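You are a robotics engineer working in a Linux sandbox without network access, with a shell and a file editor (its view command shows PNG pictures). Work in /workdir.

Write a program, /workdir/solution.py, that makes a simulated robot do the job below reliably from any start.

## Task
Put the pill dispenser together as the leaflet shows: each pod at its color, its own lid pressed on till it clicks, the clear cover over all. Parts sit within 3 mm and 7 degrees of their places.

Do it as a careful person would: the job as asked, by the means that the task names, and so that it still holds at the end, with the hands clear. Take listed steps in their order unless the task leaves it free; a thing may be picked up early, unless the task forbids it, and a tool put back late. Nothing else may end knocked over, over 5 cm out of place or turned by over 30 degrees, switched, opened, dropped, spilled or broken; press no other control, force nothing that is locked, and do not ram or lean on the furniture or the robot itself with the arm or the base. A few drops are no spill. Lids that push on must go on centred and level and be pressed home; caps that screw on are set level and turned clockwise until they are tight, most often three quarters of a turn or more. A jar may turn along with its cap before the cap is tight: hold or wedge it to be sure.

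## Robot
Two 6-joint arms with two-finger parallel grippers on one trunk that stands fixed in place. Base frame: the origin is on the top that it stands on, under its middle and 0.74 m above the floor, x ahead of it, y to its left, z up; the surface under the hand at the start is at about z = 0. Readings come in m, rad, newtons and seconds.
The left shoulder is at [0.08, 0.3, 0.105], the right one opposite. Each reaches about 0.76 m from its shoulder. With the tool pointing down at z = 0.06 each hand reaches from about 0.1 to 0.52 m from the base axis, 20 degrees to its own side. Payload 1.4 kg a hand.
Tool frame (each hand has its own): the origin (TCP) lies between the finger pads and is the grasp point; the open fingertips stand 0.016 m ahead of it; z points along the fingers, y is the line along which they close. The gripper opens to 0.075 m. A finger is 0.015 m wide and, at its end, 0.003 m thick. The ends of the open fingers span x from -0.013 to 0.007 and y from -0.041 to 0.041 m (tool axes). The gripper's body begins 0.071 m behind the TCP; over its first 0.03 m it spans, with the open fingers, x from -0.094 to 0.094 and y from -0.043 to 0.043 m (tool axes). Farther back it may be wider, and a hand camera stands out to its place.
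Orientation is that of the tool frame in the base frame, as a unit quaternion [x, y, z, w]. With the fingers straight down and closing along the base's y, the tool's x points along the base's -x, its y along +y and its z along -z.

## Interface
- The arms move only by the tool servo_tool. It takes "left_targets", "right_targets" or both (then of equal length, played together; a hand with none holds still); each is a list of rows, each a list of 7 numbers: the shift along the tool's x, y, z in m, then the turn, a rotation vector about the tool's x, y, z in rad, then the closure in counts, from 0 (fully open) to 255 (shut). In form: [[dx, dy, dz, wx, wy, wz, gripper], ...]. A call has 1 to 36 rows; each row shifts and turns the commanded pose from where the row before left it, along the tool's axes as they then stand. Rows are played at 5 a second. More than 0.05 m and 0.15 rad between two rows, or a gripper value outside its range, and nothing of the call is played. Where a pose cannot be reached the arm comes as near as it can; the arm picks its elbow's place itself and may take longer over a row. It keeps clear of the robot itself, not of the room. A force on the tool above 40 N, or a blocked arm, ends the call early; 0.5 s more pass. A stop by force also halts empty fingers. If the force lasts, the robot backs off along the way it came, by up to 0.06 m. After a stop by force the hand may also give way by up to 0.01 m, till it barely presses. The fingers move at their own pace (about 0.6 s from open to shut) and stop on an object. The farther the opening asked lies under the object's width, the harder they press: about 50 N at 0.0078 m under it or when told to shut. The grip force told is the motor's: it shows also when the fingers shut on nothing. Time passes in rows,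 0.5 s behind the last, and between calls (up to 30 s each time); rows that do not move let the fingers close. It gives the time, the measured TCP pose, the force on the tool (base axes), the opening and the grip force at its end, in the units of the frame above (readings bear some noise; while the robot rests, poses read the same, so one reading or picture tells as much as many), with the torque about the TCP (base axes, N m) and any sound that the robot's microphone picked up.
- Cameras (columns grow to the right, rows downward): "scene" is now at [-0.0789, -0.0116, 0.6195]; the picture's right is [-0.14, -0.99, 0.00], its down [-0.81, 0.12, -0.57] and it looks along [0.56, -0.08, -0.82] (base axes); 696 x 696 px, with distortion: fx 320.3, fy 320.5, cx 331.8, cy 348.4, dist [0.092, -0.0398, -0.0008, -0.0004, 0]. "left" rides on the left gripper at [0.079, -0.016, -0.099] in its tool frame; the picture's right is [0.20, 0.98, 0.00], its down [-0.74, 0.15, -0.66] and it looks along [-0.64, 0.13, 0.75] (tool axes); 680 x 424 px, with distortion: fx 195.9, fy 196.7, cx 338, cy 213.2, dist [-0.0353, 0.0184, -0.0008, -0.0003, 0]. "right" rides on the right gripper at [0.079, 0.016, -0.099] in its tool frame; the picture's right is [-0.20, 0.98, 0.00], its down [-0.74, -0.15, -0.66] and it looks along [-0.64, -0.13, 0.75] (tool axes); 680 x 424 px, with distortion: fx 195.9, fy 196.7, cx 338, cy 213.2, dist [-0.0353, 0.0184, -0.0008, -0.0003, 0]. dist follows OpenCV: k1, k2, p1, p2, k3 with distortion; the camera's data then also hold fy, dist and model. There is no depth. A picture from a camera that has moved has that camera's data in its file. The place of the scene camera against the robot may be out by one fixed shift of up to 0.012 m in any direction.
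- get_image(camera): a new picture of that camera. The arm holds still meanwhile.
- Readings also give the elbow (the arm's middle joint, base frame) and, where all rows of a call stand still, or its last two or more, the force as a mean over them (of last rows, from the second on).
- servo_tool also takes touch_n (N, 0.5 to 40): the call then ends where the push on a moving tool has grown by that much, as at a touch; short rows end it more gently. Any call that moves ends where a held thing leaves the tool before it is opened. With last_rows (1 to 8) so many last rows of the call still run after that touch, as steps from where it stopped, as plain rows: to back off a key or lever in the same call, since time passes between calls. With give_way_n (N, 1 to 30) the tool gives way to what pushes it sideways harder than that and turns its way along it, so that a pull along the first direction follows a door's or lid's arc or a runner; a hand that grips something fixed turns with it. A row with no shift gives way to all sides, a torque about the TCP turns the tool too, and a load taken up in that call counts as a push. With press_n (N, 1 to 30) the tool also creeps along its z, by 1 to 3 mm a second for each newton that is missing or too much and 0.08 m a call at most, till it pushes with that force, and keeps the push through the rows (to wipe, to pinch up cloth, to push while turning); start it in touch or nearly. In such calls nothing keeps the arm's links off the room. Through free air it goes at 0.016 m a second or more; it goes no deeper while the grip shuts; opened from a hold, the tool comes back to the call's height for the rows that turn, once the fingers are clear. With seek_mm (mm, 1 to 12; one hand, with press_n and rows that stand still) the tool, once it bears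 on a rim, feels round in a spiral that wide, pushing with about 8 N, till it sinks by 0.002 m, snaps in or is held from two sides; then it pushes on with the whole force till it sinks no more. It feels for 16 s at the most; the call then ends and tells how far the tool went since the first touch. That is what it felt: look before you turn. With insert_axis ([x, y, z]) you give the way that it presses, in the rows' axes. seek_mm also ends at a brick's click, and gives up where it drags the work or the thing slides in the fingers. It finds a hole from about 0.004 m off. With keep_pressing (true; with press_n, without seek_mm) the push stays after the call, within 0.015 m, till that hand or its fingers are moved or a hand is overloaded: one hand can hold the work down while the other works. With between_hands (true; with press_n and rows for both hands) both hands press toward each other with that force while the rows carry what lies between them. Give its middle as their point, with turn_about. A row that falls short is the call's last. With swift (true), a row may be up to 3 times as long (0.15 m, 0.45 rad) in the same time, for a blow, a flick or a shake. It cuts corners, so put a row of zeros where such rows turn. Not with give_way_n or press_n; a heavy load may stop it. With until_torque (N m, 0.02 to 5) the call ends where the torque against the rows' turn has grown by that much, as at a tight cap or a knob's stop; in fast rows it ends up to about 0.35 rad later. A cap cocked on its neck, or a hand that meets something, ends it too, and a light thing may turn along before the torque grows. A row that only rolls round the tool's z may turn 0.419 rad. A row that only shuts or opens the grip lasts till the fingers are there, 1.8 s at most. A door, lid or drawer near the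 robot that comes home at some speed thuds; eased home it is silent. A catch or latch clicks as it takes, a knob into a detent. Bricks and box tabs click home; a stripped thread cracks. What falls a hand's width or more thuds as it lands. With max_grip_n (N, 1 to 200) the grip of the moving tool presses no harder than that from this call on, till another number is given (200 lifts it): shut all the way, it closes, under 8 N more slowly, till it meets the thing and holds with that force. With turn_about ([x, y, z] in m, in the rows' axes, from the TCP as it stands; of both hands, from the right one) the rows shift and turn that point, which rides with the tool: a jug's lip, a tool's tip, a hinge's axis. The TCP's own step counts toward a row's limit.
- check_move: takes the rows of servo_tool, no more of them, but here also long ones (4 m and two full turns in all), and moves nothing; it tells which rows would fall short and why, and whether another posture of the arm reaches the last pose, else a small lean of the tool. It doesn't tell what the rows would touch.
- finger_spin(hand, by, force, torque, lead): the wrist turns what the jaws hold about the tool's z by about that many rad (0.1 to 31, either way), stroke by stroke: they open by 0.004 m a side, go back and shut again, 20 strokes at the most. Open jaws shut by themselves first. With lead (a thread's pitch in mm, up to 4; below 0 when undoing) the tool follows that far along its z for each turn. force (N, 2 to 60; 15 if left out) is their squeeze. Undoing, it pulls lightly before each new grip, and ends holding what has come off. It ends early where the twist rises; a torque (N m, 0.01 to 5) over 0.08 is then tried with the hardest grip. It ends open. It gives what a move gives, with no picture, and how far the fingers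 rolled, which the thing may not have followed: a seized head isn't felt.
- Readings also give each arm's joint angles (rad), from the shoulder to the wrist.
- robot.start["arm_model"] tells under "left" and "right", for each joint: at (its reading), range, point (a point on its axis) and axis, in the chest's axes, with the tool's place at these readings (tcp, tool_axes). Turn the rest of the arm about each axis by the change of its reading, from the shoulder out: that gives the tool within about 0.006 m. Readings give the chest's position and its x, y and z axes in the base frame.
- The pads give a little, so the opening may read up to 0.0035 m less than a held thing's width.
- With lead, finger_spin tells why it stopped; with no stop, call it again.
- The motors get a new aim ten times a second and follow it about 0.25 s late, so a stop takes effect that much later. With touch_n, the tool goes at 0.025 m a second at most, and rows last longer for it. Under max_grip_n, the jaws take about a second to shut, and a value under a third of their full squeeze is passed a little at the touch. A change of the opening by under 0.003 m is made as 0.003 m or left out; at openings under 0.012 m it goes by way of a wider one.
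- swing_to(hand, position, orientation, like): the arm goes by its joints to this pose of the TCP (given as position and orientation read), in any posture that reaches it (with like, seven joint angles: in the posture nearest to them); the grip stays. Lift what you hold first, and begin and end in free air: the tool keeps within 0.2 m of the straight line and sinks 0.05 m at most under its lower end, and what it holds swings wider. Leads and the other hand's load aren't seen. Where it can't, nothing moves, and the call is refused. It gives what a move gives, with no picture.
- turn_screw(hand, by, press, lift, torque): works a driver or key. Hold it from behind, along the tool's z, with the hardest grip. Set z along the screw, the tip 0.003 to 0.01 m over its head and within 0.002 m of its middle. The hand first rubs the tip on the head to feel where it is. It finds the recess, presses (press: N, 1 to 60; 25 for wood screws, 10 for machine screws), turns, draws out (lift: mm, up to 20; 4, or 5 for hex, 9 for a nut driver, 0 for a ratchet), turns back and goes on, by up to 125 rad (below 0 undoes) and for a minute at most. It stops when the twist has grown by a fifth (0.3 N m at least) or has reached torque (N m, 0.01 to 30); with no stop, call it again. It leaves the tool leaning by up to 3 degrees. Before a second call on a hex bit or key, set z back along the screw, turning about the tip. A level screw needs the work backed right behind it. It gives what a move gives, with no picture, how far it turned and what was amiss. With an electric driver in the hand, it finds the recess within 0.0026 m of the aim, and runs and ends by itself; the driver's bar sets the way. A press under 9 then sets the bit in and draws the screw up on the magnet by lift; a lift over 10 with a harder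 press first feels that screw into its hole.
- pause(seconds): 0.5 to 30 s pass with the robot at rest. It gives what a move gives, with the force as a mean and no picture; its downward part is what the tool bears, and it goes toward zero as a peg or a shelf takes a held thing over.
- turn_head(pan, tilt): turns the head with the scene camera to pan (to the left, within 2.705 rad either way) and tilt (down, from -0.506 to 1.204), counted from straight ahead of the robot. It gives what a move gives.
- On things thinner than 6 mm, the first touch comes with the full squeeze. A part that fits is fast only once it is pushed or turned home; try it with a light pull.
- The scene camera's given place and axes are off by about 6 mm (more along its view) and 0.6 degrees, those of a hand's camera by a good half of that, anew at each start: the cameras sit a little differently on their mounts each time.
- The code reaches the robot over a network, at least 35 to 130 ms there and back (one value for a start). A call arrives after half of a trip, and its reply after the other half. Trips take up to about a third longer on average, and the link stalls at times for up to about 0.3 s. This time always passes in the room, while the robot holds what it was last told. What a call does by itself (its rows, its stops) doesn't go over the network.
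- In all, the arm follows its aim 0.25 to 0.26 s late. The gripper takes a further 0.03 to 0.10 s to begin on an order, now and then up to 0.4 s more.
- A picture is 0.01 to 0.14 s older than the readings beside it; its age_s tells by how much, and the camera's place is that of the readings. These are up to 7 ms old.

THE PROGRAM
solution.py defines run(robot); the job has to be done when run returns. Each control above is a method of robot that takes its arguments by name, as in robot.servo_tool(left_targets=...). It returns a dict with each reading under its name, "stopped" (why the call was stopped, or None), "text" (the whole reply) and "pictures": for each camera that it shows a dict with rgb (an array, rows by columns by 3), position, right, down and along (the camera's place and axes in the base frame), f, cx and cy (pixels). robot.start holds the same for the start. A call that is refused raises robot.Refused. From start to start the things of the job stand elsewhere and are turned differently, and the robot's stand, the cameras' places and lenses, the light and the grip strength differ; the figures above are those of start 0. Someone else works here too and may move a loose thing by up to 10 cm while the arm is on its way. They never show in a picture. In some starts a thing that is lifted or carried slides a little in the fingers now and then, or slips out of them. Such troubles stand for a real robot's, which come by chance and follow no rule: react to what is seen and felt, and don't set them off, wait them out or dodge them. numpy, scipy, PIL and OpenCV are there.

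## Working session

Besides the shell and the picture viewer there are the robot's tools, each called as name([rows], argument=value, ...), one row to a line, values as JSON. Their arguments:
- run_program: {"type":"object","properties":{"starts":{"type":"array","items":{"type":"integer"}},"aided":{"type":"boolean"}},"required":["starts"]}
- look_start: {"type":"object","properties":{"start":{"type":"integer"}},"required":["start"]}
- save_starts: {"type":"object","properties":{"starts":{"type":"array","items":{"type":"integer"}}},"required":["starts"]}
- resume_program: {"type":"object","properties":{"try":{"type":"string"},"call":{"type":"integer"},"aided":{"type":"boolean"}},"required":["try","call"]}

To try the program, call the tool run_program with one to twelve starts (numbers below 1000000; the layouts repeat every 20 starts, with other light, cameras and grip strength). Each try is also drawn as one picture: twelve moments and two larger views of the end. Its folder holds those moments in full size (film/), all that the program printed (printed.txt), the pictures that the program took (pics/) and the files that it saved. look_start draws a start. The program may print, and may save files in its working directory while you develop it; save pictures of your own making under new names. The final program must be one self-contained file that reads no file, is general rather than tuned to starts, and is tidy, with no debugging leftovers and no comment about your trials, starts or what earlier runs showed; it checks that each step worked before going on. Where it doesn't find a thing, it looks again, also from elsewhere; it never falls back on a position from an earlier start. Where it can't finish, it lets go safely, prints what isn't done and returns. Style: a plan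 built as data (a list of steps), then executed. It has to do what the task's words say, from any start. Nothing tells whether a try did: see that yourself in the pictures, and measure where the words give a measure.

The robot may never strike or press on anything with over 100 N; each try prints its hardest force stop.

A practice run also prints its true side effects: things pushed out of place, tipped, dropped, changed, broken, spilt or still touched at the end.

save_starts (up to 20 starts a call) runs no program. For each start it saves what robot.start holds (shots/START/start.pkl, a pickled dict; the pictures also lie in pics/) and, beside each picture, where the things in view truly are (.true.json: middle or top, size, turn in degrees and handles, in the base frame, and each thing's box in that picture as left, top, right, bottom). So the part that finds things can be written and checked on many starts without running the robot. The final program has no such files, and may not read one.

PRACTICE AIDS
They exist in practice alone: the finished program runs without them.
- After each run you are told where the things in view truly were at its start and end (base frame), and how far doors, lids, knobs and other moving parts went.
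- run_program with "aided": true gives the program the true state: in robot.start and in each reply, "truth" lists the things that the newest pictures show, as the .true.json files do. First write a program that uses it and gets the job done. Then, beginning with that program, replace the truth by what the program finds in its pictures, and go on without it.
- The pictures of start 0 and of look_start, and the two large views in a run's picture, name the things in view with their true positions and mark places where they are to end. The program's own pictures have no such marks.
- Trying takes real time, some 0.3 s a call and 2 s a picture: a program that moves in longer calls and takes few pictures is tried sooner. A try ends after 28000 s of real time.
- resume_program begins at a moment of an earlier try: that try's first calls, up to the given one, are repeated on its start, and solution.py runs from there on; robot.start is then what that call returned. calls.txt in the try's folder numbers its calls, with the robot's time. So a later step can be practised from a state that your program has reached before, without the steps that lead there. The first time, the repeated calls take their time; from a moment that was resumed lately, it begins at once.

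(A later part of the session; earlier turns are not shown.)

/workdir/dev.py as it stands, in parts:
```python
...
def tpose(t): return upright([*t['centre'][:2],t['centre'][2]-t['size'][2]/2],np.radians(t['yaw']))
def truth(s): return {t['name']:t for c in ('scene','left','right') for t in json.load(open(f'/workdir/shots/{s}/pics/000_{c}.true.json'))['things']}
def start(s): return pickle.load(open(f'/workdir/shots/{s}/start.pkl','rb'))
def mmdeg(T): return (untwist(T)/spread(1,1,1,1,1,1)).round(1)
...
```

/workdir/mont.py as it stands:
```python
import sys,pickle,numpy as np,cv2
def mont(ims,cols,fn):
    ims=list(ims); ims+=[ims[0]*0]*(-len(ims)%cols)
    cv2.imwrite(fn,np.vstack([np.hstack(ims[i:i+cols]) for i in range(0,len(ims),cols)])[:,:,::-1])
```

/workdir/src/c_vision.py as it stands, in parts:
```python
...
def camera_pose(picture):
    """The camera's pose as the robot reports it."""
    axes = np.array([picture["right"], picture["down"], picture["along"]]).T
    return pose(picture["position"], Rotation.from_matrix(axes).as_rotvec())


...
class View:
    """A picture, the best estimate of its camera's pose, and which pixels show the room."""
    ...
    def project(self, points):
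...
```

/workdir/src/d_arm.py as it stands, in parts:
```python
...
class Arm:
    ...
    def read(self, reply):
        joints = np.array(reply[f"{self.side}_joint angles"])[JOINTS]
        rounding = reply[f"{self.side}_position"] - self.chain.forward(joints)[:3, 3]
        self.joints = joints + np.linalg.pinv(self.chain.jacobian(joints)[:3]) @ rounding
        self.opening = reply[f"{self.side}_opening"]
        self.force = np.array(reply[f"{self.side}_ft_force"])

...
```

```bash
cd /workdir && cat src/d_arm.py
```

```text
# ---------------------------------------------------------------- the arms

JOINTS = [0, 1, 3, 4, 5, 6]  # the third of the seven readings is a dummy
FULL_OPENING = 0.075
FINGERTIP = 0.017  # how far the fingertips stand ahead of the TCP
FINGERS_DOWN = pose(turn=(0, np.pi, 0))
TRAVEL_HEIGHT = 0.10  # of the TCP above the mat


def angle_about(axis, first, second):
    return np.arctan2(axis @ np.cross(first, second),
                      first @ second - (first @ axis) * (second @ axis))


class Chain:
    """An arm's kinematics: a turntable, three parallel joints, a sideways wrist and a roll."""

    def __init__(self, model, chest):
        self.home, self.limits = np.array(model["at"])[JOINTS], np.array(model["range"])[JOINTS]
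        self.points = np.array(model["point"])[JOINTS] + chest
        self.axes = unit(np.array(model["axis"])[JOINTS])
        self.home_tool = pose(np.add(model["tcp"], chest),
                              Rotation.from_matrix(np.transpose(model["tool_axes"])).as_rotvec())
        self.base = self.points[0] * (1, 1, 0)
        wrist = self.points[5] + self.axes[5] * (self.axes[5] @ (self.points[4] - self.points[5]))
        self.wrist = carry(inv(self.home_tool), wrist)
        self.outward = np.cross(self.axes[1], (0, 0, 1))
        joints = np.array([*self.points[1:4], wrist]) - self.base
        in_plane = joints @ self.outward + 1j * joints[:, 2]
        self.shoulder, self.links = in_plane[0], np.diff(in_plane)

    def frames(self, joints):
        turns = pose(turn=self.axes * (joints - self.home)[:, None])
        turns[:, :3, 3] = self.points - np.einsum("nij,nj->ni", turns[:, :3, :3], self.points)
        for k in range(1, 6):
            turns[k] = turns[k - 1] @ turns[k]
        return turns

    def forward(self, joints):
        return self.frames(joints)[-1] @ self.home_tool

    def jacobian(self, joints, point=(0, 0, 0)):
        """Shift and turn of a point of the tool, in base axes, for each joint's turn."""
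        frames = self.frames(joints)
        axes = np.einsum("nij,nj->ni", frames[:, :3, :3], self.axes)
        pivots = np.einsum("nij,nj->ni", frames[:, :3, :3], self.points) + frames[:, :3, 3]
        return np.c_[np.cross(axes, carry(frames[-1] @ self.home_tool, point) - pivots), axes].T

    def levers(self, joints):
        """How far the wrist hangs out beyond each of the three parallel joints."""
        links = self.links * np.exp(-1j * np.cumsum((joints - self.home)[1:4]))
        return np.cumsum(links.real[::-1])[::-1]

    def inverse(self, tool):
        """The joint angles for a pose, whatever their limits, or None if it lies too far out."""
        wrist = carry(tool, self.wrist) - self.base
        swivel = angle_about(self.axes[0], self.outward, wrist)
        turn = (pose(turn=-swivel * self.axes[0]) @ tool)[:3, :3] @ self.home_tool[:3, :3].T
        pitch_axis, side_axis, roll_axis = self.axes[3:]
        pitch = angle_about(pitch_axis, roll_axis, turn @ roll_axis)
        roll = angle_about(roll_axis, turn.T @ pitch_axis, pitch_axis)
        side = np.arcsin(pitch_axis @ turn @ roll_axis) - np.arcsin(pitch_axis @ roll_axis)
        side *= np.sign(pitch_axis @ np.cross(side_axis, roll_axis))
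        upper, fore, last = self.links
        goal = norm(wrist[:2]) + 1j * wrist[2] - last * np.exp(-1j * pitch) - self.shoulder
        cosine = (abs(goal) ** 2 + abs(upper) ** 2 - abs(fore) ** 2) / (2 * abs(goal * upper))
        if abs(cosine) > 1:
            return None
        elbow = goal * abs(upper / goal) * np.exp(1j * np.arccos(cosine))
        bends = np.diff([0, -np.angle(elbow / upper), -np.angle((goal - elbow) / fore), pitch])
        return self.home + np.r_[swivel, wrap(bends), side, roll]


class Arm:
    """One arm with its gripper and camera. Its poses are true ones, as far as they are known."""

    def __init__(self, robot, side):
        self.robot, self.side = robot, side
        self.sign = 1 if side == "left" else -1
        self.chain = Chain(robot.start["arm_model"][side], robot.start["chest position"])
        self.errors = np.zeros(12)  # joint offsets (6), sag of three joints (3), base shift (3)
        self.trim = np.eye(4)  # what the last sight of the holder adds to these errors
        self.white_balance = 1.0
        self.closure = 0
        self.sounds = []
        self.read(robot.start)
        self.aim = self.joints.copy()  # the commanded joint angles
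        self.mount = (inv(self.chain.forward(self.joints))
                      @ camera_pose(robot.start["pictures"][side]))

    def read(self, reply):
        joints = np.array(reply[f"{self.side}_joint angles"])[JOINTS]
        rounding = reply[f"{self.side}_position"] - self.chain.forward(joints)[:3, 3]
        self.joints = joints + np.linalg.pinv(self.chain.jacobian(joints)[:3]) @ rounding
        self.opening = reply[f"{self.side}_opening"]
        self.force = np.array(reply[f"{self.side}_ft_force"])

    def deflection(self, joints, errors):
        return errors[:6] + np.r_[0, errors[6:9] * self.chain.levers(joints), 0, 0]

    def modelled_tool(self, joints, errors):
        return pose(errors[9:]) @ self.chain.forward(joints + self.deflection(joints, errors))

    def tool(self, joints=None):
        return self.trim @ self.modelled_tool(self.joints if joints is None else joints, self.errors)

    def solve(self, tool, margin=0.01):
        """The joint readings that give this pose, or None if they come too near their limits."""
        target = inv(self.trim) @ tool
        target[:3, 3] -= self.errors[9:]
        true = self.chain.inverse(target)
        if true is None:
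            return None
        joints = true - self.deflection(true - self.errors[:6], self.errors)
        low, high = self.chain.limits.T
        return joints if np.all((joints > low + margin) & (joints < high - margin)) else None

    def solve_leaning(self, tool):
        """The joint readings for this place, with the tool leaning outward as far as it must."""
        axis = np.cross(unit((tool[:3, 3] - self.chain.base) * (1, 1, 0)), (0, 0, 1))
        for lean in np.arange(0, 0.9, 0.02):
            joints = self.solve(tool @ pose(turn=tool[:3, :3].T @ axis * lean), -np.inf)
            if joints is not None:
                allowed = np.clip(joints, *(self.chain.limits + (0.015, -0.015)).T)
                if np.allclose(joints[:5], allowed[:5]):
                    return allowed
        raise Trouble(f"the {self.side} arm cannot reach {tool[:3, 3].round(2)}")

    def polar(self, bearing, radius, height, yaw=0.0, pitch=0.0):
        """A pose of the tool, given from this arm's base."""
        return (upright(self.chain.base, bearing) @ upright((radius, 0, height), yaw)
                @ FINGERS_DOWN @ pose(turn=(0, -pitch, 0)))

    def rows(self, waypoints, speed):
        """Servo rows that lead through joint waypoints, at most `speed` metres a row."""
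        rows, joints, last = [], self.aim, self.chain.forward(self.aim)
        for goal in waypoints:
            motion = np.array([self.chain.jacobian(at) @ (goal - joints) for at in (joints, goal)])
            count = max(norm(motion[:, :3], axis=1).max() / speed,
                        norm(motion[:, 3:], axis=1).max() / 0.13, 1)
            for between in np.linspace(joints, goal, int(np.ceil(count)) + 1)[1:]:
                here = self.chain.forward(between)
                rows.append([*map(float, untwist(inv(last) @ here)), self.closure])
                last = here
            joints = goal
        return rows

    def play(self, waypoints, speed=0.035, rest=1):
        """Move through joint waypoints, then stand still for `rest` rows."""
        waypoints = [np.clip(w, *(self.chain.limits + (0.004, -0.004)).T) for w in waypoints]
        rows = self.rows(waypoints + waypoints[-1:] * rest, speed)
        for first in range(0, len(rows), 36):
            reply = self.robot.servo_tool(**{f"{self.side}_targets": rows[first:first + 36]})
            self.read(reply)
            self.sounds += [str(value) for key, value in reply.items() if "sound" in key]
            if reply["stopped"] or "out of reach" in reply["text"]:
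                self.aim = self.joints.copy()
                raise Trouble(f"the {self.side} arm stopped: {reply['stopped'] or 'out of reach'}")
        self.aim = waypoints[-1]

    def move(self, *tools, speed=0.015, rest=1):
        self.play([self.solve_leaning(tool) for tool in tools], speed, rest)

    def route(self, tool, floor):
        """Joint waypoints that go up to the height `floor`, across, and down to a pose."""
        def lifted(joints, share=1.0):
            place = self.tool(joints)
            rise = floor - place[2, 3]
            return self.solve_leaning(raised(place, share * rise)) if rise > 0 else joints

        goal = self.solve_leaning(tool)
        first, last = lifted(self.aim), lifted(goal)
        across = np.linspace(first, last, 2 + int(abs(last - first)[1:4].max() / 0.4))
        return [lifted(self.aim, 0.4), *map(lifted, across), lifted(goal, 0.4), goal]

    def can_follow(self, waypoints):
        """Whether the robot finds this way clear of its own body."""
        rows = self.rows(waypoints, 0.035)
        poses = [np.eye(4)]
        for row in rows:
            poses.append(poses[-1] @ twist(np.array(row[:6])))
        poses = [poses[int(k)] for k in np.linspace(0, len(rows), min(len(rows), 24) + 1)]
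        rows = [[*map(float, untwist(inv(a) @ b)), self.closure] for a, b in zip(poses, poses[1:])]
        return "fall short" not in self.robot.check_move(**{f"{self.side}_targets": rows})["text"]

    def set_opening(self, opening):
        """Choose the opening for the moves to come."""
        self.closure = int(round(255 * (1 - np.clip(opening / FULL_OPENING, 0, 1))))

    def grip(self, opening):
        self.set_opening(opening)
        self.play([self.aim], rest=2)

    def look(self, mask=True):
        picture = self.robot.get_image(camera=self.side)["pictures"][self.side]
        view = View(picture, self.tool() @ self.mount, self.white_balance)
        if mask:
            view.mask_gripper(Fingers(self.sign, self.opening), self.tool())
        return view

    def find_mount(self):
        """Find where the camera really sits from how it sees the fingers."""
        view, fingers = self.look(mask=False), Fingers(self.sign, self.opening)
        fingers.outlines = carry(inv(self.mount), fingers.outlines)
        match = fit(view, fingers, view.camera, spread(4, 4, 4, 0.3, 0.3, 0.3), reach=20)
        if match.share > 0.6:
            self.mount = self.mount @ inv(match.pose) @ view.camera
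        return match.share > 0.6


class Calibration:
    """A Kalman filter that learns both arms' errors and the holder's place from sights of it."""

    ARM_SIGMA = np.r_[[0.03] * 6, [0.04] * 3, [0.002] * 3]
    BACKLASH = 0.004

    def __init__(self, arms, holder):
        self.arms = arms
        self.state = np.r_[np.zeros(24), holder[:3, 3], yaw_of(holder)]
        self.covariance = np.diag(np.r_[self.ARM_SIGMA, self.ARM_SIGMA, 0.01, 0.01, 0.005, 0.02] ** 2)

    @property
    def holder(self):
        return upright(self.state[24:27], self.state[27])

    def holder_moved(self, holder):
        for index, value in zip((24, 25, 27), (*holder[:2, 3], yaw_of(holder))):
            self.state[index] = value
            self.covariance[index] = self.covariance[:, index] = 0
            self.covariance[index, index] = 0.02 ** 2

    def update(self, arm, view, match):
        """Take in a sight of the holder; set the arm's trim and the view's camera to agree."""
        seen = inv(view.camera) @ match.pose
        first = 12 * self.arms.index(arm)

        def miss(state):
            camera = arm.modelled_tool(arm.joints, state[first:first + 12]) @ arm.mount
            return untwist(inv(upright(state[24:27], state[27])) @ camera @ seen)

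        self.covariance[(24, 25, 27), (24, 25, 27)] += (0.3 * MM) ** 2
        state = self.state
        for _ in range(3):
            now = miss(state)
            slope = np.array([miss(state + step) - now for step in np.eye(28) * 1e-5]).T / 1e-5
            play = slope[:, first:first + 6] * self.BACKLASH
            doubt = slope @ self.covariance @ slope.T + 9 * match.covariance + play @ play.T
            gain = self.covariance @ slope.T @ inv(doubt)
            state = self.state - gain @ (now + slope @ (self.state - state))
        self.state = state
        self.covariance -= gain @ doubt @ gain.T
        for each, errors in zip(self.arms, state[:24].reshape(2, 12)):
            each.errors = errors
        view.camera = self.holder @ inv(seen)
        arm.trim = view.camera @ inv(arm.modelled_tool(arm.joints, arm.errors) @ arm.mount)
```

```bash
cd /workdir && cat src/e_job.py exp1.py dev.py
```

```text
# ---------------------------------------------------------------- knowing where things are

@dataclass(eq=False)
class Part:
    name: str
    shape: Shape
    color: str = None
    pose: np.ndarray = None  # where it was last seen, if it lies loose
    seated: bool = False


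SEAT_HEIGHT = {POD: POCKET_FLOOR, LID: POCKET_FLOOR + 22 * MM, COVER: POCKET_FLOOR}
TIP_HEIGHT = {POD: 11 * MM, LID: 2.5 * MM, COVER: 22 * MM}  # of the fingertips on a held part


class Bench:
    """The arms, the holder and the parts, and the ways of finding them."""

    def __init__(self, robot):
        self.robot = robot
        self.arms = [Arm(robot, "left"), Arm(robot, "right")]
        self.pods = {color: Part(f"{color} pod", POD, color) for color in COLORS}
        self.lids = {color: Part(f"{color} lid", LID, color) for color in COLORS}
        self.cover = Part("cover", COVER)
        self.parts = [*self.pods.values(), *self.lids.values(), self.cover]
        self.scene_balance, self.scene_trim = 1.0, np.eye(4)
        self.calibration = self.order = self.scene = None

    @property
    def holder(self):
        return self.calibration.holder

    @property
    def ground(self):
        return self.holder[2, 3] if self.calibration else 0.0

    def seat(self, part):
        """The pose in which a part is to end."""
        x = (self.order.index(part.color) - 3) * POCKET_PITCH if part.color else 0.0
        return self.holder @ pose((x, POCKET_Y, SEAT_HEIGHT[part.shape]))

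    def solids(self, *without):
        """Shapes and poses of the parts whose places are known."""
        return [(part.shape, self.seat(part) if part.seated else part.pose) for part in self.parts
                if part not in without and (part.seated or part.pose is not None)]

    def opaque(self, *without):
        return self.solids(self.cover, *without)

    def travel(self, arm, tool, height=TRAVEL_HEIGHT):
        arm.play(arm.route(tool, self.ground + height))

    def park(self, arm):
        self.travel(arm, arm.polar(arm.sign * 0.6, 0.19, 0.14, pitch=0.1))

    def look_from_head(self):
        picture = self.robot.get_image(camera="scene")["pictures"]["scene"]
        return View(picture, self.scene_trim @ camera_pose(picture), self.scene_balance)

    def holder_from_head(self, view):
        grid = np.array(list(product(np.arange(0.12, 0.58, 0.015), np.arange(-0.46, 0.47, 0.02),
                                     [self.ground], [0], [0], np.arange(-160, -19, 8) * DEG)))
        guess, _ = search(holder_score(view), twist(grid), spread(10, 6, 0, 0, 0, 4))
        return fit(view, HOLDER, guess, spread(8, 8, 5, 0.2, 0.2, 3), reach=4)

    def sight_holder(self, arm, view, held=()):
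        """Match the holder in a hand's picture and set the arm's pose right by it."""
        others = self.opaque() + list(held)
        match = fit(view, HOLDER, self.holder, spread(4, 4, 4, 1.5, 1.5, 1.5), None, others, 8)
        if match.share < 0.6:
            tool = arm.tool()
            swayed = scatter(np.tile(tool, (6000, 1, 1)), spread(10, 10, 8, 3, 3, 2))
            guess, _ = search(holder_score(view), swayed @ inv(tool) @ self.holder,
                              spread(4, 4, 4, 2, 2, 1))
            match = max((fit(view, HOLDER, guess, spread(8, 8, 8, 5, 4, 3), None, others, reach)
                         for reach in (8, 12, 16)), key=lambda m: m.share)
            match = fit(view, HOLDER, match.pose, spread(8, 8, 8, 5, 4, 3), None, others, 5)
        note("holder", arm.side, match.share, match.count, inv(self.holder) @ match.pose)
        if match.share < 0.5 or match.count < 60:
            return False
        self.calibration.update(arm, view, match)
        return True

    def calibrate(self, arm):
        """Look at the holder from several postures, to learn the arm's errors."""
        to_holder = self.holder[:2, 3] - arm.chain.base[:2]
        bearing, radius = np.arctan2(to_holder[1], to_holder[0]), min(norm(to_holder) - 0.03, 0.38)
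        facing = np.clip(wrap(yaw_of(self.holder) + np.pi / 2 - bearing), -0.9, 0.9)
        along = facing - np.copysign(1.4, facing)
        sights = 0
        for reach, yaw, pitch in ((radius, facing, 0), (radius, along, 0), (0.2, facing, 0.1),
                                  (radius - 0.06, (facing + along) / 2, 0.25)):
            self.travel(arm, arm.polar(bearing, reach, self.ground + TRAVEL_HEIGHT, yaw, pitch))
            view = arm.look()
            if self.sight_holder(arm, view):
                sights += 1
                if sights == 1:
                    arm.white_balance = white_balance(view, self.holder)
        note("errors", arm.errors * 1e3, self.holder)
        return sights >= 2

    def on_bench(self, place):
        """Whether a loose part may lie there: within reach, and short of the leaflet."""
        local = carry(inv(self.holder), place[:3, 3])
        near = min(norm((place[:3, 3] - arm.chain.base)[:2]) for arm in self.arms) < 0.62
        on_labels = abs(local[0]) < 0.13 and -0.05 < local[1] < -0.015
        return near and place[0, 3] > -0.1 and local[1] < 0.25 and not on_labels

    def take_stock(self, view, sigma, parts):
        """Note the places of those of these pods and lids that the picture shows."""
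        for color in COLORS:
            pair = [part for part in (self.pods[color], self.lids[color]) if not part.seated]
            if not set(pair) & set(parts):
                continue
            finds = [(value, part, match.pose) for part in pair for value, match
                     in find_parts(view, part.shape, color, self.ground, self.on_bench, sigma)]
            taken = [self.seat(self.pods[color])] if self.pods[color].seated else []
            for value, part, place in sorted(finds, key=lambda find: -find[0]):
                if value > 0.3 and part in pair and all(apart(place, t) > 0.02 for t in taken):
                    pair.remove(part)
                    taken.append(place)
                    if part in parts:
                        part.pose = place

    def survey(self):
        for arm in self.arms:
            arm.find_mount()
            self.park(arm)
        view = self.look_from_head()
        holder = self.holder_from_head(view).pose
        self.scene_balance = white_balance(view, holder)
        self.calibration = Calibration(self.arms, holder)
        for arm in self.arms[::-1]:
            self.calibrate(arm)
            self.park(arm)
        self.scene = self.look_from_head()
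        self.order = label_order(self.scene, holder)
        self.scene_trim = self.holder @ inv(upright(holder[:3, 3], yaw_of(holder)))
        self.scene.camera = self.scene_trim @ self.scene.camera
        self.take_stock(self.scene, spread(10, 10, 2, 3, 3, 15), self.parts)

def run(robot):
    b=Bench(robot); b.survey()
    for p in b.parts: note(p.name,p.pose)
    def tr(name):
        for n,k,o in _LOG[::-1]:
            for t in o.get('truth',[]):
                if t['name']==name: return t['centre'],t['yaw'],t['tilt']
    arm=b.arms[0]
    def pick(arm,part,sg):
        G=upright((0,0,TIP_HEIGHT[part.shape]+FINGERTIP),0 if sg>0 else np.pi)@FINGERS_DOWN
        if abs(wrap(yaw_of(part.pose)-yaw_of(b.holder)))>np.pi/2: part.pose=part.pose@pose(turn=(0,0,np.pi))
        arm.trim=np.eye(4); arm.set_opening(0.056)
        b.travel(arm,raised(part.pose@G,0.045))
        for h in (0.025,0.0):
            v=arm.look(); f=find_parts(v,part.shape,part.color,b.ground,lambda g:apart(g,part.pose)<.1,spread(10,10,4,8,8,15))
            note(part.name,f[0][0],f[0][1].share,f[0][1].pose); part.pose=f[0][1].pose
            arm.move(raised(upright(part.pose[:3,3],yaw_of(part.pose))@G,h),speed=0.008)
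        arm.look()
        arm.grip(0); held=inv(arm.tool())@part.pose; note('open',arm.opening*1e3,G@held)
        arm.move(raised(arm.tool(),0.04),speed=0.01)
        v=arm.look(); m=fit(v,part.shape,arm.tool()@held,spread(4,1,4,2,8,2),part.color); held=inv(arm.tool())@m.pose; note('held',m.share,m.count,G@held); part.pose=None
        return G,held
    def place(arm,part,G,held,hover,name,push):
        b.travel(arm,raised(b.seat(part),hover+0.012)@inv(held))
        for i in range(4):
            v=arm.look(); m=fit(v,part.shape,arm.tool()@held,spread(2,1,2,2,3,2),part.color); h2=inv(arm.tool())@m.pose
            b.sight_holder(arm,v,[(part.shape,m.pose)])
            note('held',m.share,m.count,G@h2,'vs seat',inv(b.seat(part))@arm.tool()@held,tr(name))
            if i<3: arm.play([arm.aim+(arm.solve_leaning(raised(b.seat(part),hover+0.003)@inv(held))-arm.joints)],speed=0.005)
        q0=arm.aim-arm.joints
        for z in (hover-0.002,hover-0.006,-0.003,-0.008)+push:
            arm.play([q0+arm.solve_leaning(raised(b.seat(part),z)@inv(held))],speed=0.003)
            pre=inv(b.seat(part))@arm.tool()@held
            v=arm.look(); m=fit(v,part.shape,arm.tool()@held,spread(2,1,2,2,3,2),part.color,[(HOLDER,b.holder)]); h2=inv(arm.tool())@m.pose
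            b.sight_holder(arm,v,[(part.shape,m.pose)])
            note('z',z*1e3,pre,inv(b.seat(part))@arm.tool()@held,'held',G@h2,'F',arm.force,'dq',(arm.joints-arm.aim)*1e3,tr(name))
        arm.play([arm.joints]); arm.grip(0.056); arm.move(raised(arm.tool(),0.04),speed=0.008)
        v=arm.look(); b.sight_holder(arm,v,[(part.shape,b.seat(part))]); m=fit(v,part.shape,b.seat(part),spread(3,3,4,8,8,5),part.color,[(HOLDER,b.holder)])
        note('after',m.share,inv(b.seat(part))@m.pose,tr(name)); part.seated=True
    for c in('red','yellow'):
        p=b.pods[c]; G,held=pick(arm,p,1); place(arm,p,G,held,0.008,c+' pill pod',())
    b.park(arm); arm=b.arms[1]
    p=b.lids['yellow']; G,held=pick(arm,p,-1); place(arm,p,G,held,0.006,'yellow pod lid',(-0.014,-0.02))
import glob,pickle,json,sys,time
for _f in sorted(glob.glob('/workdir/src/[a-y]_*.py')): exec(compile(open(_f).read(),_f,'exec'))
from mont import mont
np.set_printoptions(suppress=True,linewidth=200,precision=2)
def tpose(t): return upright([*t['centre'][:2],t['centre'][2]-t['size'][2]/2],np.radians(t['yaw']))
def truth(s): return {t['name']:t for c in ('scene','left','right') for t in json.load(open(f'/workdir/shots/{s}/pics/000_{c}.true.json'))['things']}
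def start(s): return pickle.load(open(f'/workdir/shots/{s}/start.pkl','rb'))
def mmdeg(T): return (untwist(T)/spread(1,1,1,1,1,1)).round(1)
def draw(v,shape,T,im=None,z=2,col=(255,0,0),others=()):
    if im is None: im=cv2.resize(np.clip(v.rgb,0,255).astype('uint8'),None,fx=z,fy=z,interpolation=cv2.INTER_CUBIC)
    for p in visible_edges(v,shape,T,others)[1]: cv2.circle(im,tuple(((p+.5)*z*16-8).astype(int)),14,col,-1,cv2.LINE_AA,4)
    return im
```

```bash
cd /workdir && cat runs/006_start11/notes.txt | cut -c1-260 && cat mont.py && ls runs/006_start11 runs/006_start11/film && python3 -c "
import json
d=json.load(open('shots/0/pics/000_scene.true.json'))
for t in d['things']: print(t)
print({k:v for k,v in d.items() if k!='things'})"
```

```text
#7 holder right 0.841 402 <-2.6 3.7 -9.4 -0.2 -1.4 3.5>
#9 holder right 0.776 399 <0.8 1.6 0.7 -1.5 -1.1 -0.1>
#11 holder right 0.841 280 <-0.6 -0.2 -3.8 -0.3 0.7 -0.3>
#13 holder right 0.897 243 <-1.9 -0.6 -0.2 -0.2 -0.2 0.2>
#13 errors [-8.1 -10.0 -19.4 -13.8 -1.5 40.5 12.3 -8.1 3.0 -0.6 -0.4 0.2] <291.8 -41.1 8.7 -0.0 -0.0 -95.2>
#16 holder left 0.706 350 <-16.4 -9.5 -9.9 -2.1 2.7 -2.4>
#18 holder left 0.767 392 <-2.2 -1.1 -1.0 -2.4 1.1 -0.2>
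#20 holder left 0.768 219 <3.5 0.4 -6.4 -0.7 -0.8 0.2>
#22 holder left 0.853 220 <0.8 -2.5 0.6 -0.8 0.2 -0.4>
#22 errors [11.7 -23.8 -21.9 -51.6 17.3 35.6 28.2 -8.7 2.4 -0.8 0.5 0.0] <298.5 -46.4 8.7 -0.0 -0.0 -96.2>
#24 red pod <366.2 200.0 7.9 2.3 -2.3 88.7>
#24 orange pod <218.2 163.6 7.8 -0.5 -0.6 89.8>
#24 yellow pod <455.8 188.8 7.9 0.9 -0.8 87.6>
#24 green pod <329.1 268.2 8.0 -0.7 -0.9 81.5>
#24 teal pod <426.5 132.5 7.9 -0.7 -0.9 58.0>
#24 blue pod <178.0 244.2 7.6 0.6 -1.8 100.4>
#24 purple pod <360.1 135.0 8.3 1.6 -3.6 86.2>
#24 red lid <222.2 -292.6 8.7 -3.2 0.6 80.1>
#24 orange lid <409.6 -247.1 8.8 -2.2 0.9 88.3>
#24 yellow lid <319.3 -237.0 8.8 -2.1 0.1 77.7>
#24 green lid <369.1 -354.6 8.7 -1.7 1.9 145.5>
#24 teal lid <154.3 -227.1 8.6 -2.2 -4.0 5.7>
#24 blue lid <313.0 -303.5 8.7 -5.3 2.0 86.6>
#24 purple lid <260.0 -363.9 8.7 -4.2 2.0 78.5>
#24 cover None
#26 red pod 0.872 0.968 <364.9 198.3 7.4 1.0 1.3 87.1>
#28 red pod 0.849 0.952 <366.1 198.6 9.2 -0.0 -1.6 87.8>
#31 open 41 <-1.9 -0.8 0.0 -1.2 -0.7 0.6>
#33 held 0.872 68 <-2.4 -0.3 0.0 -0.7 0.6 1.0>
#35 holder left 0.794 131 <0.9 -1.4 0.1 -0.5 -0.1 -0.4>
#35 held 0.908 79 <-2.3 -0.2 -0.0 -1.1 0.9 0.4> vs seat <-3.2 -0.4 22.1 0.6 0.3 1.0> ([0.297, 0.063, 0.052], 85.0, 1)
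#37 holder left 0.75 117 <0.6 0.1 0.4 0.1 -0.1 -0.1>
#37 held 0.899 71 <-2.5 -0.2 -0.2 -1.1 1.4 0.1> vs seat <-0.5 0.6 10.7 0.2 0.3 0.3> ([0.298, 0.06, 0.041], 84.0, 1)
#39 holder left 0.73 108 <-0.4 0.7 0.4 -0.1 0.0 0.2>
#39 held 0.943 82 <-2.5 -0.4 0.0 -1.2 1.2 0.2> vs seat <0.3 -1.3 8.4 -0.3 -0.2 -0.4> ([0.296, 0.06, 0.039], 83.0, 0)
#41 holder left 0.75 123 <-0.5 0.2 -0.9 -0.1 0.1 0.0>
#41 held 0.955 84 <-2.2 -0.3 -0.3 -1.0 1.0 0.5> vs seat <2.6 1.2 11.9 0.2 -0.6 -0.4> ([0.298, 0.057, 0.042], 83.0, 1)
#43 holder left 0.713 102 <0.4 -0.0 0.4 0.2 -0.1 -0.1>
#43 z 6 <0.2 -1.7 8.1 -0.2 -0.0 -0.5> <-0.2 -1.7 7.9 -0.5 0.0 -0.4> held <-2.4 -0.2 -0.1 -0.3 1.0 0.9> F [0.6 -0.6 1.4] dq [2.0 -5.9 -0.7 6.2 -1.7 -2.5] ([0.296, 0.06, 0.038], 83.0, 0)
#45 holder left 0.727 104 <0.1 -0.0 -0.1 0.2 0.0 0.0>
#45 z 2 <0.2 -0.6 4.2 -0.3 0.1 -0.4> <0.1 -0.4 4.2 -0.5 0.0 -0.4> held <-2.6 -0.2 -0.3 -0.9 1.7 0.6> F [0.1 0.1 1.7] dq [0.2 -1.1 -7.8 10.0 -1.3 -3.0] ([0.297, 0.06, 0.035], 83.0, 1)
#47 holder left 0.795 101 <-0.0 -0.3 -0.5 -0.1 0.0 -0.1>
#47 z -3 <-0.0 -0.5 -0.2 -0.1 0.0 -0.6> <0.0 -0.4 0.3 -0.0 0.0 -0.5> held <-2.4 -0.2 -0.3 -0.7 1.3 0.4> F [3.1 -3.0 8.8] dq [0.5 -4.5 -5.3 8.8 -0.1 -5.7] ([0.297, 0.06, 0.031], 83.0, 1)
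#49 holder left 0.75 96 <-0.0 -0.4 -0.6 -0.2 -0.0 -0.0>
#49 z -8 <0.1 -0.6 -0.4 0.2 -0.2 -0.5> <0.1 -0.3 0.3 0.3 -0.2 -0.4> held <-2.6 -0.3 -0.3 -0.9 1.7 0.2> F [2.0 -3.2 18.4] dq [1.1 -15.6 -9.4 17.5 0.7 -3.9] ([0.297, 0.06, 0.031], 83.0, 1)
#53 holder left 0.755 206 <-0.0 0.7 1.2 0.3 -0.2 0.2>
#53 after 0.958 <-0.7 -0.5 0.8 -1.4 0.4 -1.3> ([0.297, 0.06, 0.031], 83.0, 0)
#55 yellow pod 0.686 0.853 <485.4 242.2 7.9 -1.1 -1.2 85.3>
#57 yellow pod 0.888 0.981 <493.8 260.5 9.2 -0.4 -1.3 85.2>
#60 open 41 <-1.0 -0.7 -2.5 -1.0 -0.4 -0.5>
#62 held 0.904 75 <-1.1 -0.7 -1.2 -1.5 0.2 -0.5>
#64 holder left 0.806 204 <-1.0 -0.2 0.8 -0.2 -0.0 -0.3>
#64 held 0.928 77 <-0.6 -0.4 -2.3 -1.5 0.8 -0.6> vs seat <1.0 -3.2 19.8 -0.2 -0.1 0.9> ([0.287, -0.01, 0.049], 85.0, 1)
#66 holder left 0.823 186 <-1.1 2.0 -0.1 0.5 0.0 0.3>
#66 held 0.892 74 <-0.8 -0.5 -2.0 -1.6 0.8 -0.7> vs seat <1.3 -1.4 12.5 -0.4 -0.3 -0.3> ([0.289, -0.011, 0.042], 84.0, 2)
#68 holder left 0.794 193 <0.6 0.0 -0.1 -0.2 -0.0 -0.1>
#68 held 0.88 73 <-0.9 -0.5 -2.0 -1.6 0.9 -0.5> vs seat <0.1 0.3 11.5 -0.0 0.0 -0.4> ([0.29, -0.01, 0.041], 84.0, 2)
#70 holder left 0.766 196 <0.1 -0.2 -0.1 -0.4 -0.1 0.0>
#70 held 0.893 75 <-1.0 -0.7 -1.9 -2.0 1.1 -0.8> vs seat <-0.4 0.8 11.7 0.5 0.2 -0.3> ([0.291, -0.009, 0.041], 84.0, 2)
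#72 holder left 0.781 189 <-0.5 0.5 0.2 0.0 -0.0 0.2>
#72 z 6 <-1.1 0.6 6.8 0.3 0.3 -0.2> <-0.7 0.2 6.6 0.3 0.3 -0.4> held <-1.2 -0.5 -2.3 -1.7 1.7 -0.3> F [0.0 -0.6 2.4] dq [1.7 -6.0 -4.3 10.9 -0.2 -3.8] ([0.29, -0.009, 0.036], 84.0, 2)
#74 holder left 0.791 182 <-0.4 0.2 -0.4 -0.1 0.2 0.0>
#74 z 2 <-1.2 0.2 2.1 0.3 0.4 -0.3> <-0.9 -0.0 2.4 0.4 0.2 -0.3> held <-1.3 -0.5 -2.5 -1.7 2.3 -0.5> F [-0.9 -0.7 2.0] dq [2.6 -5.1 -2.7 10.2 0.1 -4.9] ([0.29, -0.009, 0.032], 84.0, 2)
#76 holder left 0.792 179 <0.1 0.2 -0.7 0.0 -0.1 0.0>
#76 z -3 <-0.8 0.2 0.9 0.2 0.1 -0.2> <-0.9 -0.0 1.7 0.2 0.1 -0.3> held <-1.1 -0.4 -2.6 -1.6 1.9 -0.3> F [2.1 -4.5 13.3] dq [1.4 -9.7 -11.4 20.2 -3.7 -4.5] ([0.29, -0.009, 0.031], 84.0, 2)
#78 holder left 0.829 165 <-0.2 -0.6 -0.9 0.3 0.2 0.0>
#78 z -8 <-0.9 -0.6 0.8 0.3 -0.1 -0.3> <-0.8 0.0 1.6 0.1 -0.3 -0.3> held <-1.2 -0.5 -2.4 -1.5 1.9 -0.7> F [0.9 -3.4 21.6] dq [2.7 -19.5 -15.3 30.3 -3.8 -4.4] ([0.29, -0.009, 0.031], 84.0, 2)
#82 holder left 0.802 239 <0.6 -0.6 2.6 0.2 -0.4 -0.1>
#82 after 1 <-0.6 0.4 -0.5 -0.9 0.7 -0.2> ([0.29, -0.009, 0.031], 84.0, 0)
#85 yellow lid 0.512 0.8 <315.1 -238.4 8.5 -0.5 -1.8 77.7>
#87 yellow lid 0.909 0.989 <313.8 -238.0 8.1 -1.3 3.5 77.3>
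#90 open 41 <2.1 -1.0 -0.8 0.9 2.8 -0.6>
#92 held 1 71 <2.8 -0.2 -2.0 0.5 2.6 -0.6>
#94 holder right 0.883 211 <2.7 0.5 1.2 -0.7 0.1 0.1>
#94 held 0.676 48 <2.7 -0.0 -2.5 0.5 1.7 -0.3> vs seat <-2.2 -3.5 19.3 0.4 -0.0 -0.8> ([0.287, -0.006, 0.062], 84.0, 2)
#96 holder right 0.912 228 <0.2 0.7 0.0 -0.0 0.1 -0.1>
#96 held 0.681 49 <2.8 -0.2 -2.7 -0.2 1.2 0.5> vs seat <-0.4 -0.1 9.2 0.3 -0.2 0.4> ([0.291, -0.008, 0.052], 85.0, 3)
#98 holder right 0.917 210 <-0.0 -0.2 0.1 0.0 -0.1 -0.0>
#98 held 0.676 48 <2.6 -0.1 -2.9 0.2 1.3 0.2> vs seat <0.0 0.3 8.8 0.2 -0.1 0.3> ([0.291, -0.009, 0.051], 85.0, 3)
#100 holder right 0.931 216 <-0.4 -0.1 -0.2 0.1 0.2 -0.0>
#100 held 0.611 44 <1.5 -0.5 -4.2 0.2 2.5 -0.1> vs seat <1.5 1.5 7.2 -0.2 -0.1 0.0> ([0.292, -0.01, 0.05], 84.0, 3)
#102 holder right 0.916 207 <-0.5 -1.3 0.3 0.0 -0.1 0.2>
#102 z 4 <0.1 -0.8 4.2 -0.4 0.0 0.1> <0.7 0.7 4.0 -0.4 0.1 -0.0> held <2.9 -0.2 -2.6 -0.0 1.0 0.2> F [2.0 3.4 1.5] dq [-1.6 -3.1 2.3 6.1 -2.8 -1.9] ([0.291, -0.009, 0.046], 85.0, 3)
#104 holder right 0.912 207 <-0.8 -0.1 -0.5 0.1 0.0 0.1>
#104 z 0 <-0.2 0.2 2.3 0.1 -0.1 0.4> <0.7 0.4 2.8 -0.0 -0.1 0.3> held <2.6 -0.3 -3.0 -0.2 1.1 0.5> F [2.4 3.5 6.5] dq [0.9 -3.3 -5.2 11.8 5.6 -3.3] ([0.291, -0.009, 0.045], 85.0, 3)
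#106 holder right 0.917 222 <0.1 -0.3 -0.3 -0.2 0.0 -0.1>
#106 z -3 <1.1 0.1 1.7 0.3 -0.2 0.3> <1.0 0.2 2.0 0.5 -0.3 0.4> held <2.6 -0.2 -3.0 0.0 1.4 0.3> F [2.9 4.4 9.9] dq [0.9 -8.9 -5.1 17.4 8.9 -1.9] ([0.291, -0.01, 0.044], 85.0, 3)
#107 REPLY None {'heard': 'snap'}
#108 holder right 0.899 222 <0.3 0.3 -0.8 0.1 -0.2 0.1>
#108 z -8 <0.4 0.5 0.6 0.7 0.0 0.5> <0.3 0.2 1.5 0.7 0.2 0.4> held <2.8 -0.2 -2.9 -0.1 0.9 0.2> F [3.4 4.5 18.2] dq [2.8 -16.6 -9.3 21.2 13.0 -2.3] ([0.291, -0.009, 0.044], 85.0, 2)
#110 holder right 0.931 228 <1.8 -0.9 -1.6 -0.2 -0.4 -0.1>
#110 z -14 <2.0 -0.6 -0.5 0.6 0.1 0.4> <0.4 0.1 1.3 0.8 0.5 0.4> held <2.7 -0.2 -2.9 0.0 1.2 0.2> F [0.3 1.0 25.2] dq [1.8 -27.5 -11.3 34.1 10.3 -1.6] ([0.29, -0.009, 0.044], 85.0, 2)
#112 holder right 0.911 224 <1.6 -0.1 -4.3 -0.4 -0.6 -0.2>
#112 z -20 <2.0 0.3 -3.5 0.6 0.2 0.3> <0.8 -0.0 1.2 1.1 0.8 0.4> held <2.4 -0.1 -3.2 0.3 1.7 -0.2> F [1.5 3.4 30.3] dq [-0.1 -29.8 -20.0 43.1 10.4 -2.4] ([0.29, -0.01, 0.044], 85.0, 1)
#116 holder right 0.882 262 <-2.1 1.1 7.6 0.4 1.0 0.3>
#116 after 0.863 <-4.1 -0.0 -4.8 1.0 10.1 0.5> ([0.29, -0.01, 0.044], 85.0, 0)
#116 real 215 cpu 6.27 pics 53
import sys,pickle,numpy as np,cv2
def mont(ims,cols,fn):
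    ims=list(ims); ims+=[ims[0]*0]*(-len(ims)%cols)
    cv2.imwrite(fn,np.vstack([np.hstack(ims[i:i+cols]) for i in range(0,len(ims),cols)])[:,:,::-1])
runs/006_start11:
calls.txt
film
film.png
log.pkl
notes.txt
pics
printed.txt
solution.py

runs/006_start11/film:
00_0s.png
01_7s.png
02_32s.png
03_48s.png
04_55s.png
05_72s.png
06_84s.png
07_102s.png
08_116s.png
09_134s.png
10_161s.png
11_170s.png
{'name': 'red pill pod', 'centre': [0.357, 0.209, 0.02], 'size': [0.03, 0.042, 0.028], 'yaw': -82.0, 'tilt': 0, 'foot_top_z': [0.006, 0.034], 'box': [194, 344, 212, 368]}
{'name': 'orange pill pod', 'centre': [0.133, 0.107, 0.014], 'size': [0.03, 0.042, 0.028], 'yaw': 87.0, 'tilt': 0, 'foot_top_z': [0.0, 0.028], 'box': [241, 438, 260, 466]}
{'name': 'yellow pill pod', 'centre': [0.447, 0.215, 0.02], 'size': [0.03, 0.042, 0.028], 'yaw': -83.0, 'tilt': 0, 'foot_top_z': [0.006, 0.034], 'box': [195, 313, 211, 335]}
{'name': 'green pill pod', 'centre': [0.308, 0.271, 0.02], 'size': [0.03, 0.042, 0.028], 'yaw': -88.0, 'tilt': 0, 'foot_top_z': [0.006, 0.034], 'box': [158, 367, 180, 392]}
{'name': 'teal pill pod', 'centre': [0.419, 0.154, 0.02], 'size': [0.03, 0.042, 0.028], 'yaw': -167.0, 'tilt': 0, 'foot_top_z': [0.006, 0.034], 'box': [217, 320, 240, 341]}
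{'name': 'blue pill pod', 'centre': [0.208, 0.225, 0.02], 'size': [0.03, 0.042, 0.028], 'yaw': -63.0, 'tilt': 0, 'foot_top_z': [0.006, 0.034], 'box': [173, 407, 201, 437]}
{'name': 'purple pill pod', 'centre': [0.362, 0.144, 0.02], 'size': [0.03, 0.042, 0.028], 'yaw': -84.0, 'tilt': 0, 'foot_top_z': [0.006, 0.034], 'box': [224, 339, 241, 362]}
{'name': 'dispenser cover', 'centre': [0.46, -0.034, 0.026], 'size': [0.254, 0.056, 0.04], 'yaw': -86.0, 'tilt': 0, 'foot_top_z': [0.006, 0.046], 'box': [253, 286, 361, 330]}
{'name': 'red pod lid', 'centre': [0.314, -0.298, 0.011], 'size': [0.03, 0.042, 0.011], 'yaw': -122.0, 'tilt': 0, 'foot_top_z': [0.006, 0.017], 'box': [421, 336, 439, 356]}
{'name': 'orange pod lid', 'centre': [0.44, -0.217, 0.011], 'size': [0.03, 0.042, 0.011], 'yaw': 7.0, 'tilt': 0, 'foot_top_z': [0.006, 0.017], 'box': [372, 302, 392, 317]}
{'name': 'yellow pod lid', 'centre': [0.388, -0.225, 0.011], 'size': [0.03, 0.042, 0.011], 'yaw': -92.0, 'tilt': 0, 'foot_top_z': [0.006, 0.017], 'box': [382, 317, 398, 334]}
{'name': 'green pod lid', 'centre': [0.46, -0.297, 0.011], 'size': [0.03, 0.042, 0.011], 'yaw': -51.0, 'tilt': 0, 'foot_top_z': [0.006, 0.017], 'box': [401, 292, 422, 309]}
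{'name': 'teal pod lid', 'centre': [0.237, -0.173, 0.011], 'size': [0.03, 0.042, 0.011], 'yaw': 8.0, 'tilt': 0, 'foot_top_z': [0.006, 0.017], 'box': [372, 373, 396, 392]}
{'name': 'blue pod lid', 'centre': [0.393, -0.29, 0.011], 'size': [0.03, 0.042, 0.011], 'yaw': -83.0, 'tilt': 0, 'foot_top_z': [0.006, 0.017], 'box': [407, 312, 426, 330]}
{'name': 'purple pod lid', 'centre': [0.38, -0.376, 0.011], 'size': [0.03, 0.042, 0.011], 'yaw': 15.0, 'tilt': 0, 'foot_top_z': [0.006, 0.017], 'box': [441, 312, 465, 328]}
{'name': 'pill pod holder', 'centre': [0.335, -0.043, 0.016], 'size': [0.264, 0.077, 0.02], 'yaw': -86.0, 'tilt': 0, 'foot_top_z': [0.006, 0.026], 'box': [257, 329, 378, 378]}
{'time_s': 0.0}
```

View /workdir/start0/pics/000_scene.png

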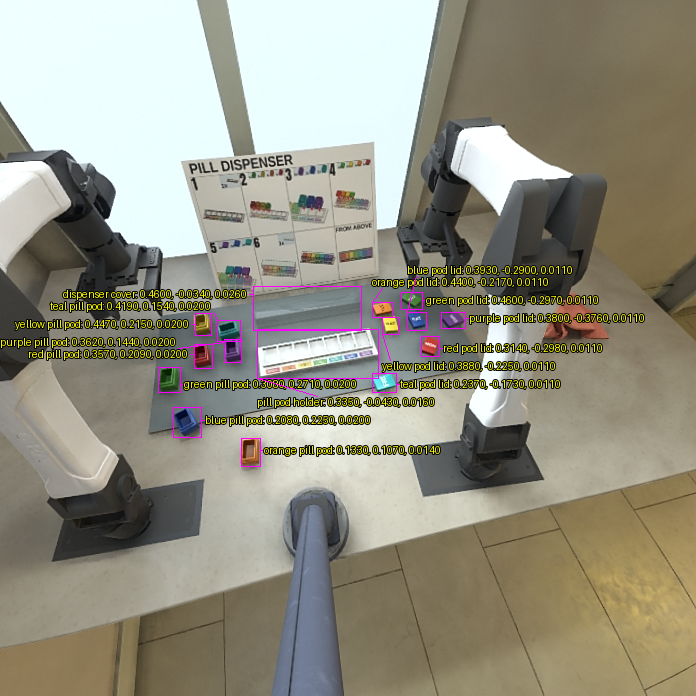

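```bash
cd /workdir && rm -f g1.pkl && cat > c1.py <<'E'
exec(open('dev.py').read())
ims=[]
for s in range(20):
    st=start(s); t=truth(s)['dispenser cover']; p=st['pictures']['scene']; v=View(p,camera_pose(p))
    c=v.project(np.array([t['centre']]))[0].astype(int)
    im=np.asarray(p['rgb'])[c[1]-40:c[1]+40,c[0]-75:c[0]+75]
    ims.append(cv2.resize(im,None,fx=1.8,fy=1.8,interpolation=cv2.INTER_CUBIC))
    h=truth(s)['pill pod holder']
    print(s,t['centre'],t['yaw'],t['tilt'],mmdeg(inv(tpose(h))@tpose(t)))
mont(ims,4,'v/a.png')
E
python3 c1.py
```

```text
0 [0.46, -0.034, 0.026] -86.0 0 [ -0.3 125.3  -0.    0.    0.    0. ]Traceback (most recent call last):
  File "/workdir/c1.py", line 8, in <module>
    h=truth(s)['pill pod holder']
      ~~~~~~~~^^^^^^^^^^^^^^^^^^^
KeyError: 'pill pod holder'
```

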